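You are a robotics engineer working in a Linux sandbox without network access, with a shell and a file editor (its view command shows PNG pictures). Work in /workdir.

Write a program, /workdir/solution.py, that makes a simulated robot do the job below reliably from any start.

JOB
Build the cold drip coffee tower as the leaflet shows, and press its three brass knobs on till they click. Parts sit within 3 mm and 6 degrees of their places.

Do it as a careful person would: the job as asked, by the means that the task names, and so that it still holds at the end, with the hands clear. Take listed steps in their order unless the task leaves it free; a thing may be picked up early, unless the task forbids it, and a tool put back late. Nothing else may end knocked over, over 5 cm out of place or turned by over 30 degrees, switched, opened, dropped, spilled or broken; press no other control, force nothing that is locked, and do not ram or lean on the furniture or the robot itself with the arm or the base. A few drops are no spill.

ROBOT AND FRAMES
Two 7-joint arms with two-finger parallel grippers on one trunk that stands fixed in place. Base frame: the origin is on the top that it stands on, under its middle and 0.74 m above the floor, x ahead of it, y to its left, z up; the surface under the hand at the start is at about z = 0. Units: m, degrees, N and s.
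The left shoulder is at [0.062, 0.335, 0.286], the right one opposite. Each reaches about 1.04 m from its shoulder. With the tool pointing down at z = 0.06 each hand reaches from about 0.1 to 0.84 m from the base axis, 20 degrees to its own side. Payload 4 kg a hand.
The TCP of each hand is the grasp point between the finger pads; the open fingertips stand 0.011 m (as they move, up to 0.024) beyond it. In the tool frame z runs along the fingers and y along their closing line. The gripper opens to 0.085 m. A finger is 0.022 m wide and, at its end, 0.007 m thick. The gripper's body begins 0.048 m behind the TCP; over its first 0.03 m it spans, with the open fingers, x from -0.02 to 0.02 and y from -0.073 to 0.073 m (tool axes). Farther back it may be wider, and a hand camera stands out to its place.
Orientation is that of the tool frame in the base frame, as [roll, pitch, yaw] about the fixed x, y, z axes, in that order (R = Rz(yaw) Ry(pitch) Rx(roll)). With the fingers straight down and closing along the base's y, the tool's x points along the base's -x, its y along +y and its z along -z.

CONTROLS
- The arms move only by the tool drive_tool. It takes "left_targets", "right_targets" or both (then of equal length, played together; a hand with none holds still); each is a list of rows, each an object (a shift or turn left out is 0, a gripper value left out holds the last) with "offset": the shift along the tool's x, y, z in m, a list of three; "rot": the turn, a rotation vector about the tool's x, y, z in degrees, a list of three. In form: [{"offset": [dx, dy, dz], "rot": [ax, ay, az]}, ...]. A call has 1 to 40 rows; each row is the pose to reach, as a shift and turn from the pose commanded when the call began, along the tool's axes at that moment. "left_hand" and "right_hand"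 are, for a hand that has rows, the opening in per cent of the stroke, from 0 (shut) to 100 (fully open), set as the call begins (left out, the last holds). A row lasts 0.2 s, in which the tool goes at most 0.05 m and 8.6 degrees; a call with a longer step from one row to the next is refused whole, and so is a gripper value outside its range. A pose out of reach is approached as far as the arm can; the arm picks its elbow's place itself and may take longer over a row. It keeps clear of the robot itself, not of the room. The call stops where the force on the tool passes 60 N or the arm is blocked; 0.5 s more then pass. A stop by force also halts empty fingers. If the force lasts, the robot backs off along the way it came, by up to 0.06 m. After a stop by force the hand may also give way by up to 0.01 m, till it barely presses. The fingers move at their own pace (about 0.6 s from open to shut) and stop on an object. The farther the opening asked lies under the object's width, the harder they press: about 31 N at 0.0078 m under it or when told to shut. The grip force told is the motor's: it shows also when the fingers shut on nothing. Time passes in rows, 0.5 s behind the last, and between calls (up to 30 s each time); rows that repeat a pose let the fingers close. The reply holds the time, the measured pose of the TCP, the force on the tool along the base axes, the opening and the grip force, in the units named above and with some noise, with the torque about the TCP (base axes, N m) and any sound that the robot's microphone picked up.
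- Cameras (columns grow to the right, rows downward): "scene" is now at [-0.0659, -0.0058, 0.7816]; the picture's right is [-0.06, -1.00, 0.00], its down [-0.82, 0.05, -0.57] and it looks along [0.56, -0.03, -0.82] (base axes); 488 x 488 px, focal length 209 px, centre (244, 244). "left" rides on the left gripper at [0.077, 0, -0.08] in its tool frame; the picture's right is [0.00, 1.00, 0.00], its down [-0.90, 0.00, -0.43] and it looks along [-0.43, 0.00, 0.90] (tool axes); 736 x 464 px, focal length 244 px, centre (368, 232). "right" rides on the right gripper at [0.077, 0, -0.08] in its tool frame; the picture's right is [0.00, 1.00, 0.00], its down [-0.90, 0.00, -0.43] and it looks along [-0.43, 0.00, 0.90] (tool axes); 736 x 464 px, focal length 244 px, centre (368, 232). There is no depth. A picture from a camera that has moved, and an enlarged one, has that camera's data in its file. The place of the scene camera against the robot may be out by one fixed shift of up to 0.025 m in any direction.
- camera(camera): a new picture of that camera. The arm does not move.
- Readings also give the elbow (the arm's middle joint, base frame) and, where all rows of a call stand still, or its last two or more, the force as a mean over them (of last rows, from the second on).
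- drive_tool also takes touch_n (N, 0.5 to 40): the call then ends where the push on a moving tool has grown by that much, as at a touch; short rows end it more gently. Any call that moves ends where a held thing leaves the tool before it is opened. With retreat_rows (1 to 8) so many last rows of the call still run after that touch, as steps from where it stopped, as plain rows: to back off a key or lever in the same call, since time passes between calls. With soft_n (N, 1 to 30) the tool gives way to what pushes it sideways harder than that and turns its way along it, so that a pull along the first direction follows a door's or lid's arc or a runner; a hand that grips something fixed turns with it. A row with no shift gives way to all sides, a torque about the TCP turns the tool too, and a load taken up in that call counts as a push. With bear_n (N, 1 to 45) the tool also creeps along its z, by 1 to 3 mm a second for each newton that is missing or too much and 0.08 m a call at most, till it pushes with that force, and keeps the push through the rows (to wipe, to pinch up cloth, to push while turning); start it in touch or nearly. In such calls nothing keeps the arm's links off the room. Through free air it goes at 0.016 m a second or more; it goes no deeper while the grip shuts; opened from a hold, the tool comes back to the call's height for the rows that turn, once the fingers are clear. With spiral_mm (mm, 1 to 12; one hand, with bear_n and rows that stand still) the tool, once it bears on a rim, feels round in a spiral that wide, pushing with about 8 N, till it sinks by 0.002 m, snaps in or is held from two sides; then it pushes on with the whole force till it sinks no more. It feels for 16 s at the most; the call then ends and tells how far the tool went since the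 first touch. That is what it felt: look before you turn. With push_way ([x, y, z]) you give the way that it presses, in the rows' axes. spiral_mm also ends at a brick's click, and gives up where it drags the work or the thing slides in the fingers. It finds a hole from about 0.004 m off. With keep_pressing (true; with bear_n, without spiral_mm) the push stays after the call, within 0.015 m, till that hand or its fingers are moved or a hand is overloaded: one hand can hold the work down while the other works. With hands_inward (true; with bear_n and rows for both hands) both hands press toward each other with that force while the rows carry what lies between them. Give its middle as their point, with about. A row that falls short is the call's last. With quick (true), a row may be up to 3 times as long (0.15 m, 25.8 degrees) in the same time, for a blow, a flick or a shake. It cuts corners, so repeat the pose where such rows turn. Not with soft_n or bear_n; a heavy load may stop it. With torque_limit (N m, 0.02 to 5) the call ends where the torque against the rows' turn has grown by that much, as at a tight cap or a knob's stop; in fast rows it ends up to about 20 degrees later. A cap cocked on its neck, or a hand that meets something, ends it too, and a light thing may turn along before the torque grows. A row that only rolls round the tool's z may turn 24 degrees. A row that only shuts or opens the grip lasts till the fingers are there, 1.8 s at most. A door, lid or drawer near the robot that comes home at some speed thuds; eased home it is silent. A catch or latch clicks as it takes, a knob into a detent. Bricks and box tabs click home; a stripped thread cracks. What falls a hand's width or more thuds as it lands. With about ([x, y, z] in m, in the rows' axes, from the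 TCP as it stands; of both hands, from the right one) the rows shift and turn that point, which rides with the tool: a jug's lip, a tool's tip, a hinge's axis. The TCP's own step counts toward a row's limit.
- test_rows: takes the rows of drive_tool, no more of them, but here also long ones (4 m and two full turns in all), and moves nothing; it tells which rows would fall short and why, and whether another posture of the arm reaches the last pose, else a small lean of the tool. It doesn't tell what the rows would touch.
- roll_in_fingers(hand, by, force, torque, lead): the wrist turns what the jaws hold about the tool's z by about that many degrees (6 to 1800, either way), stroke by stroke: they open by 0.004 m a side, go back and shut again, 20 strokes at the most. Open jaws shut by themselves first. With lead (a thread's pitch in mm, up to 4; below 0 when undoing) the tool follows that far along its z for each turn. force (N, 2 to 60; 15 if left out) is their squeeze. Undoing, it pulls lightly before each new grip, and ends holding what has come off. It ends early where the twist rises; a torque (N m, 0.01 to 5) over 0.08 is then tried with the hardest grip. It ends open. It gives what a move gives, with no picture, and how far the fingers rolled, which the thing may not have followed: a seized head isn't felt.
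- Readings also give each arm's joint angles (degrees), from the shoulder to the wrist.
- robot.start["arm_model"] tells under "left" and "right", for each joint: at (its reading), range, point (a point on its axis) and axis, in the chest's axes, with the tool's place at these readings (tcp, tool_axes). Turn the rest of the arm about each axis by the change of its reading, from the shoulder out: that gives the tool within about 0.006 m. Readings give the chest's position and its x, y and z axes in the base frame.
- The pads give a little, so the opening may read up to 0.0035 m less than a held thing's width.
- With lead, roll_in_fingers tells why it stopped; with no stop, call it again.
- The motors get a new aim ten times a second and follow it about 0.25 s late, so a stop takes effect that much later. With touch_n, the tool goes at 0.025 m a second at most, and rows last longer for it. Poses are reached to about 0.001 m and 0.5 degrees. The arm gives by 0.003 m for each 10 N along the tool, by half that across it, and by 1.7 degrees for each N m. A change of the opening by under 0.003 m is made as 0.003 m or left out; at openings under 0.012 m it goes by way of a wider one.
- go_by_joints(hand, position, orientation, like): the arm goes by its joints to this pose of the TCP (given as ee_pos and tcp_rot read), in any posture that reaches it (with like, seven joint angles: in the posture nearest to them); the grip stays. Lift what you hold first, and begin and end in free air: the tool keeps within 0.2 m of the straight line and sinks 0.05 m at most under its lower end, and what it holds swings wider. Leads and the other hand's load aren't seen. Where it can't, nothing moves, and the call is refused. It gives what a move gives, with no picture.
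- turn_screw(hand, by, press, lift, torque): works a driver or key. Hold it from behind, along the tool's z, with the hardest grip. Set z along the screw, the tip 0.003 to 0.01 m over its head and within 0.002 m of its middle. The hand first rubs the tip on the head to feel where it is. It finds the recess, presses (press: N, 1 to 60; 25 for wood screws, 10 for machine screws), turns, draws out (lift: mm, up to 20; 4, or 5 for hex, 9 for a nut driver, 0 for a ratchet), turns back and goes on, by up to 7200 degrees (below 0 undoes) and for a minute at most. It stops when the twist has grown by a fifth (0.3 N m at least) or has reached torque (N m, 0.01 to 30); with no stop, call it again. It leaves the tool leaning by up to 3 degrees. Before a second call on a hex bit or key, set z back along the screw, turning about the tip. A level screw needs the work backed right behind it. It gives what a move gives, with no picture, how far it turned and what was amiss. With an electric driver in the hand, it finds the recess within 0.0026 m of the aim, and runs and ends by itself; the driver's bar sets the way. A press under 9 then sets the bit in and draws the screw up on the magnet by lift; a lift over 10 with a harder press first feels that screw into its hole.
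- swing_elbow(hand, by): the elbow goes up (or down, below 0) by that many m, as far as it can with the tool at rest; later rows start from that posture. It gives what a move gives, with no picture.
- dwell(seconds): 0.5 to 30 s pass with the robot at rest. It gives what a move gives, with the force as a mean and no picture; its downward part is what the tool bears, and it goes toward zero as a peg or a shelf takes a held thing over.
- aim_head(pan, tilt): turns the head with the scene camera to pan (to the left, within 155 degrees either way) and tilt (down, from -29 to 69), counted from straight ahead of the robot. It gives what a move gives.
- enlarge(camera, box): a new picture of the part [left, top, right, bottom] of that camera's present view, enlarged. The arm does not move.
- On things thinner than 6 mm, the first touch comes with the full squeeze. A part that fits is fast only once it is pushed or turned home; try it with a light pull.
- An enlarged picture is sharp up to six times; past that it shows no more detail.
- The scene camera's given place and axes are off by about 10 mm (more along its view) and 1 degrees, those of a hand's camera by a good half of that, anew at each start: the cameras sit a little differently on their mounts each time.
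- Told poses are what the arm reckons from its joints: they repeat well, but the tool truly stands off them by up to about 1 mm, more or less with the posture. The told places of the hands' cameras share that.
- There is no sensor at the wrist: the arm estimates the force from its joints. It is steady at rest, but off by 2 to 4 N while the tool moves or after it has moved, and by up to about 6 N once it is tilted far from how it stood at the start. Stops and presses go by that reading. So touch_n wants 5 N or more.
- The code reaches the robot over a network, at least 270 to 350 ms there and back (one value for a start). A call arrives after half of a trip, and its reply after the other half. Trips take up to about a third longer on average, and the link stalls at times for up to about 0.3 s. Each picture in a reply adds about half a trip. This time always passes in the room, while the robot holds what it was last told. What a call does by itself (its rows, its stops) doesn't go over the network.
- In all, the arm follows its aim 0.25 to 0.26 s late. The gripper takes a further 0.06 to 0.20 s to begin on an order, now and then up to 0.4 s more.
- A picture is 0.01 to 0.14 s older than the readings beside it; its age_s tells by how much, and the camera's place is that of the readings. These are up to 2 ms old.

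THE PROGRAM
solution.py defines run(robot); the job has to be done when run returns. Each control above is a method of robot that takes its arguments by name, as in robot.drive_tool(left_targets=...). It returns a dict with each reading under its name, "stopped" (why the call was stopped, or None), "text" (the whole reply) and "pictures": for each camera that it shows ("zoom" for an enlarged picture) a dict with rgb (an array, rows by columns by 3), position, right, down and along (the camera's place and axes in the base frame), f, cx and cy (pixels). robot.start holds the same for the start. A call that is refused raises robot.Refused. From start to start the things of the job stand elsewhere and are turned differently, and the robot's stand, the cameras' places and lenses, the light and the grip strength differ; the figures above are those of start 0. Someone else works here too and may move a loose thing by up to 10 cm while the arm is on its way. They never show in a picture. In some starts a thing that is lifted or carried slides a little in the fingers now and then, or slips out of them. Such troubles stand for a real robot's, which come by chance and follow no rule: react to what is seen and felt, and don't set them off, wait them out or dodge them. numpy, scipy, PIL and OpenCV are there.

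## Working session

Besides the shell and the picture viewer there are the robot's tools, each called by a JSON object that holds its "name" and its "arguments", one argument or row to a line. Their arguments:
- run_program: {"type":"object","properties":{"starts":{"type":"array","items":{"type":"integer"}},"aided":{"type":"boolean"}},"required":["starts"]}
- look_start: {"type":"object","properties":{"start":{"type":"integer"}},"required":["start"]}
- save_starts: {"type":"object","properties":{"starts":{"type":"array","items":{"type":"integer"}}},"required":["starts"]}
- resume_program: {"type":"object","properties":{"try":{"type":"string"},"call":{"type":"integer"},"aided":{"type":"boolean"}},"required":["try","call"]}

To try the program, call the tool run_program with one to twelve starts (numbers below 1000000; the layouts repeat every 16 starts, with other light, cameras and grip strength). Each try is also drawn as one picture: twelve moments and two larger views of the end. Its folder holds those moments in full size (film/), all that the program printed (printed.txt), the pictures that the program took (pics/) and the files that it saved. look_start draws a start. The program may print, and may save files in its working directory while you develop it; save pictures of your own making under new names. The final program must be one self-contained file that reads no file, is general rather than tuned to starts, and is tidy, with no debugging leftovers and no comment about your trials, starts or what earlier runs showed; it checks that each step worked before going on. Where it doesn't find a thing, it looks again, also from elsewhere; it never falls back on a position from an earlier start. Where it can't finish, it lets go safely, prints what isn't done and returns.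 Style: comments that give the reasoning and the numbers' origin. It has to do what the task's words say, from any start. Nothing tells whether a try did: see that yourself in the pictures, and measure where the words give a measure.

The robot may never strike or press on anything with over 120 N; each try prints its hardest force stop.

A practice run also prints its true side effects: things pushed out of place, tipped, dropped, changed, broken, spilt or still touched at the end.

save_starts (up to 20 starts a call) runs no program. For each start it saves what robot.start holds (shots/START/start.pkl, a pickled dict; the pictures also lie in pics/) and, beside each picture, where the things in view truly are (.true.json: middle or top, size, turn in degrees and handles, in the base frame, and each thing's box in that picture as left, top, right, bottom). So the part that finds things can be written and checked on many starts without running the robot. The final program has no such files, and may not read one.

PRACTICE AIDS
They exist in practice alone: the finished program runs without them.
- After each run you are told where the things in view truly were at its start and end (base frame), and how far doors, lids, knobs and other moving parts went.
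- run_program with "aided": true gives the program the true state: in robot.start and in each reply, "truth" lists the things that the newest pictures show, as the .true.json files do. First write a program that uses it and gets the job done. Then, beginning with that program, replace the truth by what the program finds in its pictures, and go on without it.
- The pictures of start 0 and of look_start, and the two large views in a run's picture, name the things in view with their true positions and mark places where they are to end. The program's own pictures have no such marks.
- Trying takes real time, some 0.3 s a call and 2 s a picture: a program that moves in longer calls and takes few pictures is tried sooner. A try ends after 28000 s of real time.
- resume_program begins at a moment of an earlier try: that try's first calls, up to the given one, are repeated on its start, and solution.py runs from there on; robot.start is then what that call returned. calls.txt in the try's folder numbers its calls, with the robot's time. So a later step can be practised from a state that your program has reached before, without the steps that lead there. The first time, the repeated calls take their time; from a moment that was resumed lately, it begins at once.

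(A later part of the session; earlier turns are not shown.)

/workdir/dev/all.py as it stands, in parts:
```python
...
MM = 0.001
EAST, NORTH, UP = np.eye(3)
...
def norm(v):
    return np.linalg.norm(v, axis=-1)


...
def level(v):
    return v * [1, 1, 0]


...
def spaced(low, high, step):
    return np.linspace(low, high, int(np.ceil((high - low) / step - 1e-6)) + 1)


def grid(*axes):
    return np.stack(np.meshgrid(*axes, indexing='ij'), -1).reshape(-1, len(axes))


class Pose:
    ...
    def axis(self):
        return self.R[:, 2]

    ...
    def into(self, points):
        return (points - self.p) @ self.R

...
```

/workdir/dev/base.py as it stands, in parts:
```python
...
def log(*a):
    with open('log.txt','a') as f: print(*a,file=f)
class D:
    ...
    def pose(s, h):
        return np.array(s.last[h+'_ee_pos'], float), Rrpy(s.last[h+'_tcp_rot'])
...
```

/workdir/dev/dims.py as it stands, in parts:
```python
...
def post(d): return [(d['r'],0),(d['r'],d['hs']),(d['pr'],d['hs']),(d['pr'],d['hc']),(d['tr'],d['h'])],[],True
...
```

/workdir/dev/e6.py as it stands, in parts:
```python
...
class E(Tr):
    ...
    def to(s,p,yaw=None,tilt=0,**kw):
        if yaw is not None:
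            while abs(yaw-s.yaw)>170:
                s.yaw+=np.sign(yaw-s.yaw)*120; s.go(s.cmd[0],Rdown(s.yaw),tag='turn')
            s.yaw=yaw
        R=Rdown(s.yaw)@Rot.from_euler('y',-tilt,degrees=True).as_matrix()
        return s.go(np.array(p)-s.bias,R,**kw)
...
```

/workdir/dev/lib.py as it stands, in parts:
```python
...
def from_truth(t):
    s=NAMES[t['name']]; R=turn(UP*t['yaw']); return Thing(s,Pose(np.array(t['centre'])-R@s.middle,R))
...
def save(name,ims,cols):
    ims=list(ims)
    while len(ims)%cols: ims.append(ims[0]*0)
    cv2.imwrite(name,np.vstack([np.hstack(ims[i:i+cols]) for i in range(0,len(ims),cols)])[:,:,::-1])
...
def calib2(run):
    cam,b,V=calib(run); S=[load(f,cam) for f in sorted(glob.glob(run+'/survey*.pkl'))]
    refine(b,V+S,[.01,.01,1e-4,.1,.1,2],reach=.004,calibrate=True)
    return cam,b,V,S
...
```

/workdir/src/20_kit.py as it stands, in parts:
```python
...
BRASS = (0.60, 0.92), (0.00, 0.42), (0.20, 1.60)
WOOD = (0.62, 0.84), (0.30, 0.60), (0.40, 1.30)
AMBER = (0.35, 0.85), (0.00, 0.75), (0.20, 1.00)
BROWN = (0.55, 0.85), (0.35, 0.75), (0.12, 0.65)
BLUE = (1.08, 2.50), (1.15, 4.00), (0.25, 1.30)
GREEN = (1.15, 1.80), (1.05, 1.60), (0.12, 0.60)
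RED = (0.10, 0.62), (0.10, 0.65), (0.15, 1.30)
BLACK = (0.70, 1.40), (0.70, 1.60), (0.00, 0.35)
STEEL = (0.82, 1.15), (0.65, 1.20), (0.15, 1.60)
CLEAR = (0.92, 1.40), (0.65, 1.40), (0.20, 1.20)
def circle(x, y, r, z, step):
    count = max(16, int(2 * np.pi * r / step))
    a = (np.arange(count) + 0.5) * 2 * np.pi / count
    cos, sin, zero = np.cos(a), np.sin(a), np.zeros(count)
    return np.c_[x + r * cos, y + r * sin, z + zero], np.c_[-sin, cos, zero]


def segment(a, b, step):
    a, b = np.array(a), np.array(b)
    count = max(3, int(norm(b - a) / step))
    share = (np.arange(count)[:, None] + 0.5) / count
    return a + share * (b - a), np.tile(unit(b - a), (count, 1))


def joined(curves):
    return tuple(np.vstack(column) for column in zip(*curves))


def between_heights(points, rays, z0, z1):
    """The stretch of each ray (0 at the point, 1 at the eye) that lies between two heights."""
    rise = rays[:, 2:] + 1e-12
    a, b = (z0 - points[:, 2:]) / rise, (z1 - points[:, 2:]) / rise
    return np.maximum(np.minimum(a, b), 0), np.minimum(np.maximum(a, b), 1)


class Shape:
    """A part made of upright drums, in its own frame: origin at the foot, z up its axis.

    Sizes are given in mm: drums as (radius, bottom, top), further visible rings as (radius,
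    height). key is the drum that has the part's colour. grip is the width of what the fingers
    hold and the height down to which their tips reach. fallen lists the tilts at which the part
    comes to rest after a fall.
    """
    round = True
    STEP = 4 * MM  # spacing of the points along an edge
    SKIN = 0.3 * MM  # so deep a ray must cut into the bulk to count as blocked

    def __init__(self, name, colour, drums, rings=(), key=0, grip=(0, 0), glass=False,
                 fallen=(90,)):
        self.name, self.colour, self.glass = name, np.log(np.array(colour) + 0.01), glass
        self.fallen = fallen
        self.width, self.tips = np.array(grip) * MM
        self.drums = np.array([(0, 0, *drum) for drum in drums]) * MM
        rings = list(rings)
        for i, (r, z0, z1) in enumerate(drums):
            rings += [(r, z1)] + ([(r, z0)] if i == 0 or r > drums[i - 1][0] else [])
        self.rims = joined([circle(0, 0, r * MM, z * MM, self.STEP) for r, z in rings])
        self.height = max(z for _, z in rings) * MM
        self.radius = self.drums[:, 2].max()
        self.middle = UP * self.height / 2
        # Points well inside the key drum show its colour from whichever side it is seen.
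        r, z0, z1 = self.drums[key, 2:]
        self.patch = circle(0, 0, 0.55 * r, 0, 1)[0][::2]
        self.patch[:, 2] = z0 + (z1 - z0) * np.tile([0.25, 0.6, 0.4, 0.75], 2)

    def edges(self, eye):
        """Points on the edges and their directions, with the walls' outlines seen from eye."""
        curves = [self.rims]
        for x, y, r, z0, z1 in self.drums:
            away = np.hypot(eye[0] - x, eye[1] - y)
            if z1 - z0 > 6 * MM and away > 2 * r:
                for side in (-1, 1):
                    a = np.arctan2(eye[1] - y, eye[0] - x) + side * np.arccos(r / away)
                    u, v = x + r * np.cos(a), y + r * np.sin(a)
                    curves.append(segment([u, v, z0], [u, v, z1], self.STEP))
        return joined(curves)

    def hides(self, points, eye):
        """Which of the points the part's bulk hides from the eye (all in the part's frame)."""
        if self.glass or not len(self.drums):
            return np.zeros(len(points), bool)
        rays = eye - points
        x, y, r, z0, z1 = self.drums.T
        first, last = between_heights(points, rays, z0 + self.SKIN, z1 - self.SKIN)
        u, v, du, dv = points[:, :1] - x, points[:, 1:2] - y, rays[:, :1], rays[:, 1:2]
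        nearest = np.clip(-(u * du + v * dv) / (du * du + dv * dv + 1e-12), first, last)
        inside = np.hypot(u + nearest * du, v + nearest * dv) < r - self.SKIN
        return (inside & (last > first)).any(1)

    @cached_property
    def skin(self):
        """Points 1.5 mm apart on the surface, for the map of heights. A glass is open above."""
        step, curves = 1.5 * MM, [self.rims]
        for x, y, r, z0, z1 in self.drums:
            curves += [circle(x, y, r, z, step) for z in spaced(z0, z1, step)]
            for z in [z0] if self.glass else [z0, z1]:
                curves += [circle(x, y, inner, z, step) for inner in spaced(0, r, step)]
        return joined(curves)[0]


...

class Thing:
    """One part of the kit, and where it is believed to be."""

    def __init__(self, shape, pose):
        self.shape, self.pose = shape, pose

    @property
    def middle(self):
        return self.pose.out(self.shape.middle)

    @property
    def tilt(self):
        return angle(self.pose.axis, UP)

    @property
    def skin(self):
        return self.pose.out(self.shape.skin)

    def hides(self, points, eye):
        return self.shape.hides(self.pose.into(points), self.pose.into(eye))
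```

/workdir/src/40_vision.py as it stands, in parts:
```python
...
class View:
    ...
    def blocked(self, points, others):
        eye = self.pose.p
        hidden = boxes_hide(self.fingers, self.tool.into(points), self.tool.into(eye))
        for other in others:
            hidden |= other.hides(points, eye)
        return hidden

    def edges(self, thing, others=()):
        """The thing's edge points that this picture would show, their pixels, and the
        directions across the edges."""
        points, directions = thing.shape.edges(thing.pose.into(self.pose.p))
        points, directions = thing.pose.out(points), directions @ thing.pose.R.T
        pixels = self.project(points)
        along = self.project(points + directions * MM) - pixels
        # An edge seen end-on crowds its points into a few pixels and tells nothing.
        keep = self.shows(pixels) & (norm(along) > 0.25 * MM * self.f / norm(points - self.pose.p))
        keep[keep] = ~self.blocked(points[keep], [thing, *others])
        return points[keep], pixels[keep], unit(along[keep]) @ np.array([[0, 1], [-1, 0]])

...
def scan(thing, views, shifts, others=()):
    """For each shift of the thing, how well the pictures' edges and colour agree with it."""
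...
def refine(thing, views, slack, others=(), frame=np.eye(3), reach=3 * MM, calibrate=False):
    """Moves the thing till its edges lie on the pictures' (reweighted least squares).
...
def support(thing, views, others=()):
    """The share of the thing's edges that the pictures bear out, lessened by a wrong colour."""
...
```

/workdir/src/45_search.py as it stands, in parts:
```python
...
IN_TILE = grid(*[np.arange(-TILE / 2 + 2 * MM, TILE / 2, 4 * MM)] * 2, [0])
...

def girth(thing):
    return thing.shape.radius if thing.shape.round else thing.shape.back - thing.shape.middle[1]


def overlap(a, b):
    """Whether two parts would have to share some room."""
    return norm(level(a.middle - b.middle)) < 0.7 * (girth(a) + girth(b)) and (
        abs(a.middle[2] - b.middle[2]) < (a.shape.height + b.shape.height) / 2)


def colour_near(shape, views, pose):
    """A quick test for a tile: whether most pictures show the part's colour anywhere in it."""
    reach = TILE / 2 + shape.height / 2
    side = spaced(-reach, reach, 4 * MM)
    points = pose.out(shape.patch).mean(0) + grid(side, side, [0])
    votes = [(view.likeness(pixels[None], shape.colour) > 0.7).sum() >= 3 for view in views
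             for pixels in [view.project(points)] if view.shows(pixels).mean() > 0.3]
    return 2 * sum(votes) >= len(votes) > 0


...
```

```bash
cd /workdir; python - <<'E'
s=open('src/20_kit.py').read()
a=s.index("class Shape:"); b=s.index("class Thing:")
new='''class Shape:
    """A round part, in its own frame: origin at the foot, z up its axis. Sizes are in mm.

    drums are (radius, bottom, top); rings are further edges, as (radius, height). A glass also
    shows the rings in inner, and the far half of those in floor. key is the drum that has the
    part's colour. grip is the width of what the fingers hold and the height that their tips
    reach down to. fallen lists the tilts at which the part comes to rest after a fall. Edges
    under the height sunk are left out, as the part may stand that deep in a holder.
    """
    round = True
    STEP = 4 * MM  # spacing of the points along an edge
    SKIN = 0.3 * MM  # so deep a ray must cut into the bulk to count as blocked

    def __init__(self, name, colour, drums, rings=(), inner=(), floor=(), key=0, grip=(0, 0),
                 fallen=(90,), sunk=-1):
        self.name, self.colour, self.glass = name, np.log(np.array(colour) + 0.01), bool(inner)
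        self.width, self.tips = np.array(grip) * MM
        self.fallen, self.sunk = fallen, sunk * MM
        self.drums = np.array([(0, 0, *drum) for drum in drums]) * MM
        rings = list(rings) + [(r, z) for r, *ends in drums for z in ends]
        self.rims, self.inner, self.floor = (
            joined([circle(0, 0, r * MM, z * MM, self.STEP) for r, z in some])
            for some in (rings, inner, floor))
        self.height = max(z for _, z in rings) * MM
        self.radius = self.drums[:, 2].max()
        self.middle = UP * self.height / 2
        # Points well inside the key drum show its colour from whichever side it is seen.
        r, z0, z1 = self.drums[key, 2:]
        self.patch = circle(0, 0, 0.55 * r, 0, 1)[0][::2]
        self.patch[:, 2] = z0 + (z1 - z0) * np.tile([0.25, 0.6, 0.4, 0.75], 2)

    def edges(self, eye):
        """Points on the edges that can be seen from the eye, and the edges' directions."""
        curves = [self.rims]
        for x, y, r, z0, z1 in self.drums:
            away = np.hypot(eye[0] - x, eye[1] - y)
            if z1 - z0 > 6 * MM and away > 2 * r:
                for side in (-1, 1):
                    a = np.arctan2(eye[1] - y, eye[0] - x) + side * np.arccos(r / away)
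                    u, v = x + r * np.cos(a), y + r * np.sin(a)
                    curves.append(segment([u, v, z0], [u, v, z1], self.STEP))
        points, directions = joined(curves)
        seen = ~self.hides(points, eye) & (points[:, 2] > self.sunk)
        far = self.floor[0] @ level(eye) < 0
        return joined([(points[seen], directions[seen]), self.inner,
                       (self.floor[0][far], self.floor[1][far])])

    def hides(self, points, eye):
        """Which of the points the part's bulk hides from the eye (all in the part's frame)."""
        rays = eye - points
        x, y, r, z0, z1 = self.drums.T
        first, last = between_heights(points, rays, z0 + self.SKIN, z1 - self.SKIN)
        u, v, du, dv = points[:, :1] - x, points[:, 1:2] - y, rays[:, :1], rays[:, 1:2]
        nearest = np.clip(-(u * du + v * dv) / (du * du + dv * dv + 1e-12), first, last)
        inside = np.hypot(u + nearest * du, v + nearest * dv) < r - self.SKIN
        return (inside & (last > first)).any(1)

    @cached_property
    def skin(self):
        """Points 1.5 mm apart on the surface, for the map of heights. A glass is open above."""
        step, curves = 1.5 * MM, [self.rims]
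        for x, y, r, z0, z1 in self.drums:
            curves += [circle(x, y, r, z, step) for z in spaced(z0, z1, step)]
            for z in [z0] if self.glass else [z0, z1]:
                curves += [circle(x, y, inner, z, step) for inner in spaced(0, r, step)]
        return joined(curves)[0]


class Plate(Shape):
    """A slab with round corners, sizes in mm. Its origin lies under the tower's axis, x runs
    along its long side and y towards the third post. holes are (x, y, radius), pins are drums
    (x, y, radius, bottom, top) and rings are (x, y, radius, height)."""
    round = glass = False
    sunk = -MM
    inner = floor = joined([])

    def __init__(self, name, colour, size, holes=(), pins=(), rings=(), grip=(0, 0)):
        self.name, self.colour = name, np.log(np.array(colour) + 0.01)
        self.width, self.tips = np.array(grip) * MM
        self.half, self.front, self.back, self.corner, self.thick = np.array(size) * MM
        self.holes = np.reshape(holes, (-1, 3)) * MM
        self.drums = np.reshape(pins, (-1, 5)) * MM
        curves = [circle(*np.array(ring) * MM, self.STEP) for ring in rings]
        curves += [circle(x, y, r, z, self.STEP) for x, y, r, _, z in self.drums]
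        # A hole has a 1 mm chamfer at its top.
        curves += [circle(x, y, r + wider, z, self.STEP) for x, y, r in self.holes
                   for wider, z in ((0, 0), (0, self.thick - MM), (MM, self.thick))]
        self.rims = joined(curves + self.outline(0) + self.outline(self.thick))
        self.height = max([self.thick, *self.drums[:, 4]])
        self.middle = np.array([0, (self.front + self.back) / 2, self.height / 2])
        self.radius = (self.back - self.front) / 2
        self.patch = grid(np.array([-0.7, -0.5, 0.5, 0.7]) * self.half,
                          [0.6 * self.front, 0.6 * self.back], [self.thick])

    def outline(self, z):
        w, y0, y1, c = self.half, self.front, self.back, self.corner
        points, directions = circle(0, 0, c, z, self.STEP)
        points[:, 0] += np.sign(points[:, 0]) * (w - c)
        points[:, 1] += np.where(points[:, 1] > 0, y1 - c, y0 + c)
        return ([(points, directions)]
                + [segment([c - w, y, z], [w - c, y, z], self.STEP) for y in (y0, y1)]
                + [segment([x, y0 + c, z], [x, y1 - c, z], self.STEP) for x in (-w, w)])

    def covers(self, x, y, inset):
        c = self.corner
        out_x = np.maximum(np.abs(x) - self.half + c, 0)
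        out_y = np.maximum(np.maximum(y - self.back, self.front - y) + c, 0)
        solid = np.hypot(out_x, out_y) < c - inset
        for u, v, r in self.holes:
            solid &= np.hypot(x - u, y - v) > r + inset
        return solid

    def hides(self, points, eye):
        rays = eye - points
        first, last = between_heights(points, rays, self.SKIN, self.thick - MM)
        along = first + (last - first) * np.array([0, 0.15, 0.5, 1])
        solid = self.covers(points[:, :1] + along * rays[:, :1],
                            points[:, 1:2] + along * rays[:, 1:2], self.SKIN)
        return (solid & (last > first)).any(1) | Shape.hides(self, points, eye)

    @cached_property
    def skin(self):
        step = 1.5 * MM
        points = grid(spaced(-self.half, self.half, step), spaced(self.front, self.back, step),
                      [0, self.thick])
        pins = [circle(x, y, inner, z, step)[0] for x, y, r, _, z in self.drums
                for inner in spaced(0, r, step)]
        return np.vstack([points[self.covers(points[:, 0], points[:, 1], 0)], *pins])


# The kit's sizes in mm, measured in close pictures.
PINS = (0, 46), (48, -4), (-48, -4)
BASE = Plate('base', GREEN, (75, -50, 74, 10, 20), pins=[(x, y, 3.7, 20, 34) for x, y in PINS],
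             rings=[(0, 0, 30, 20)])
SHELF = Plate('shelf', WOOD, (62, -36, 60, 8, 10), [(0, 0, 22)] + [(x, y, 4.5) for x, y in PINS],
              grip=(41, -5))
SHELF_HOLE = Shape('hole', WOOD, [(56, 9, 10)], inner=[(22, 9), (23, 10)], sunk=11)
RAILS = 14 * MM  # the shelves are laid out on rails of this height
BEAKER = Shape('beaker', CLEAR, [(28, 0, 84)], inner=[(25.5, 84), (28, 22), (28, 42), (28, 62)],
               grip=(56, 50), fallen=(90, 180))
LONG_POST = Shape('long post', STEEL, [(8, 0, 100), (4, 100, 123.5)], [(2.7, 125)], grip=(16, 68))
SHORT_POST = Shape('short post', BLACK, [(8, 0, 84), (4, 84, 104.5)], [(2.7, 106)], grip=(16, 56))
CUP = Shape('cup', AMBER, [(20, 0, 16), (27, 16, 62)], inner=[(24.5, 62)],
            floor=[(18.5, 19), (24.5, 19)], key=1, grip=(54, 35), fallen=(90, 180))
SIEVE = Shape('sieve', BLACK, [(22.5, 0, 2.5), (3, 2.5, 44), (7, 44, 57.5)], key=2, grip=(14, 39),
              fallen=(106,))
KNOB = Shape('knob', BRASS, [(9, 0, 16)], [(6, 19)], grip=(18, 3.5), fallen=(90, 180))
BOWL = Shape('bowl', BLUE, [(20, 0, 16), (29, 16, 76)], inner=[(26.5, 76), (7.5, 20)],
             floor=[(18, 19), (26.5, 19)], key=1, grip=(58, 46), fallen=(90, 180))
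NEEDLE = Shape('needle', RED, [(3, 0, 57), (7, 57, 69.5)], key=1, grip=(14, 55), fallen=(86,),
               sunk=21)
LID = Shape('lid', BROWN, [(25.5, 0, 7), (29, 7, 11), (8, 11, 26.5)], [(6.5, 28)], key=1,
            grip=(16, 14), fallen=(143, 180))


'''
s=s[:a]+new+s[b:]
s=s.replace("""    return tuple(np.vstack(column) for column in zip(*curves))""","""    return tuple(np.vstack([np.zeros((0, 3))] + [curve[i] for curve in curves]) for i in (0, 1))""")
s=s.replace("""        return self.shape.hides(self.pose.into(points), self.pose.into(eye))""","""        if self.shape.glass:
            return np.zeros(len(points), bool)
        return self.shape.hides(self.pose.into(points), self.pose.into(eye))""")
open('src/20_kit.py','w').write(s)
s=open('src/40_vision.py').read()
s=s.replace("self.blocked(points[keep], [thing, *others])","self.blocked(points[keep], others)")
open('src/40_vision.py','w').write(s)
s=open('src/45_search.py').read()
a=s.index("def girth"); b=s.index("def colour_near")
s=s[:a]+'''def overlap(a, b):
    """Whether two parts stand so near that they must be one and the same."""
    apart = a.middle - b.middle
    return (norm(level(apart)) < 0.7 * (a.shape.radius + b.shape.radius)
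            and abs(apart[2]) < (a.shape.height + b.shape.height) / 2 + 0.015)


'''+s[b:]
open('src/45_search.py','w').write(s)
E
cd dev; cat > t6.py <<'E'
from lib import *
ims=[]
for run,name in (('1','brass knob'),('5','brass knob'),('10','long post'),('22','long post')):
    cam,b,V,S=calib2('/workdir/runs/008_start'+run)
    K={tuple(k['centre']):k for v in S+V for k in v.truth if k['name']==name}
    for k in K.values():
        t=from_truth(k); sc=scan(t,S,IN_TILE); refine(t,S,[.01,.01,.004,8,8,8])
        print(run,name,k['centre'],b.pose.into(t.middle)*1e3,round(sc.max(),2),round(support(t,S),2),[round(float(support(t,[v])),2) for v in S])
    ims+=[S[0].rgb,S[5 if name=='brass knob' else 2].rgb]
save('/workdir/pics/m1.png',ims[:2]+ims[4:6],2)
E
OMP_NUM_THREADS=1 python t6.py
```

```text
1 brass knob [0.296, 0.116, 0.018] [203.42  -1.04   9.6 ] 0.57 0.86 [0.89, 0.0, 0.0, 0.75, 0.82, 0.74]
1 brass knob [0.323, 0.022, 0.018] [117.18  46.08   9.55] 0.57 0.9 [0.85, 0.83, 0.0, 0.8, 0.89, 0.78]
5 brass knob [0.477, 0.016, 0.018] [103.84 -59.01   9.92] 0.6 0.8 [0.8, 0.75, 0.0, 0.6, 0.83, 0.74]
5 brass knob [0.35, 0.097, 0.018] [250.97 -26.03   9.5 ] 0.61 0.82 [0.81, 0.0, 0.0, 0.74, 0.81, 0.65]
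10 long post [0.555, -0.364, 0.071] [-270.36  105.27   62.47] 0.49 0.83 [0.85, 0.8, 0.73, 0.76, 0.0, 0.0]
10 long post [0.516, -0.325, 0.071] [-215.17  105.22   62.62] 0.43 0.8 [0.79, 0.82, 0.72, 0.75, 0.0, 0.0]
10 long post [0.477, -0.286, 0.071] [-160.12  105.21   62.85] 0.53 0.85 [0.84, 0.79, 0.82, 0.81, 0.0, 0.87]
22 long post [0.59, -0.329, 0.071] [-270.09  105.37   62.75] 0.47 0.82 [0.8, 0.84, 0.66, 0.81, 0.0, 0.0]
22 long post [0.552, -0.29, 0.071] [-215.09  105.26   62.78] 0.42 0.79 [0.84, 0.76, 0.68, 0.74, 0.0, 0.0]
22 long post [0.513, -0.251, 0.071] [-160.03  105.18   63.26] 0.48 0.84 [0.82, 0.77, 0.79, 0.82, 0.0, 0.87]
```

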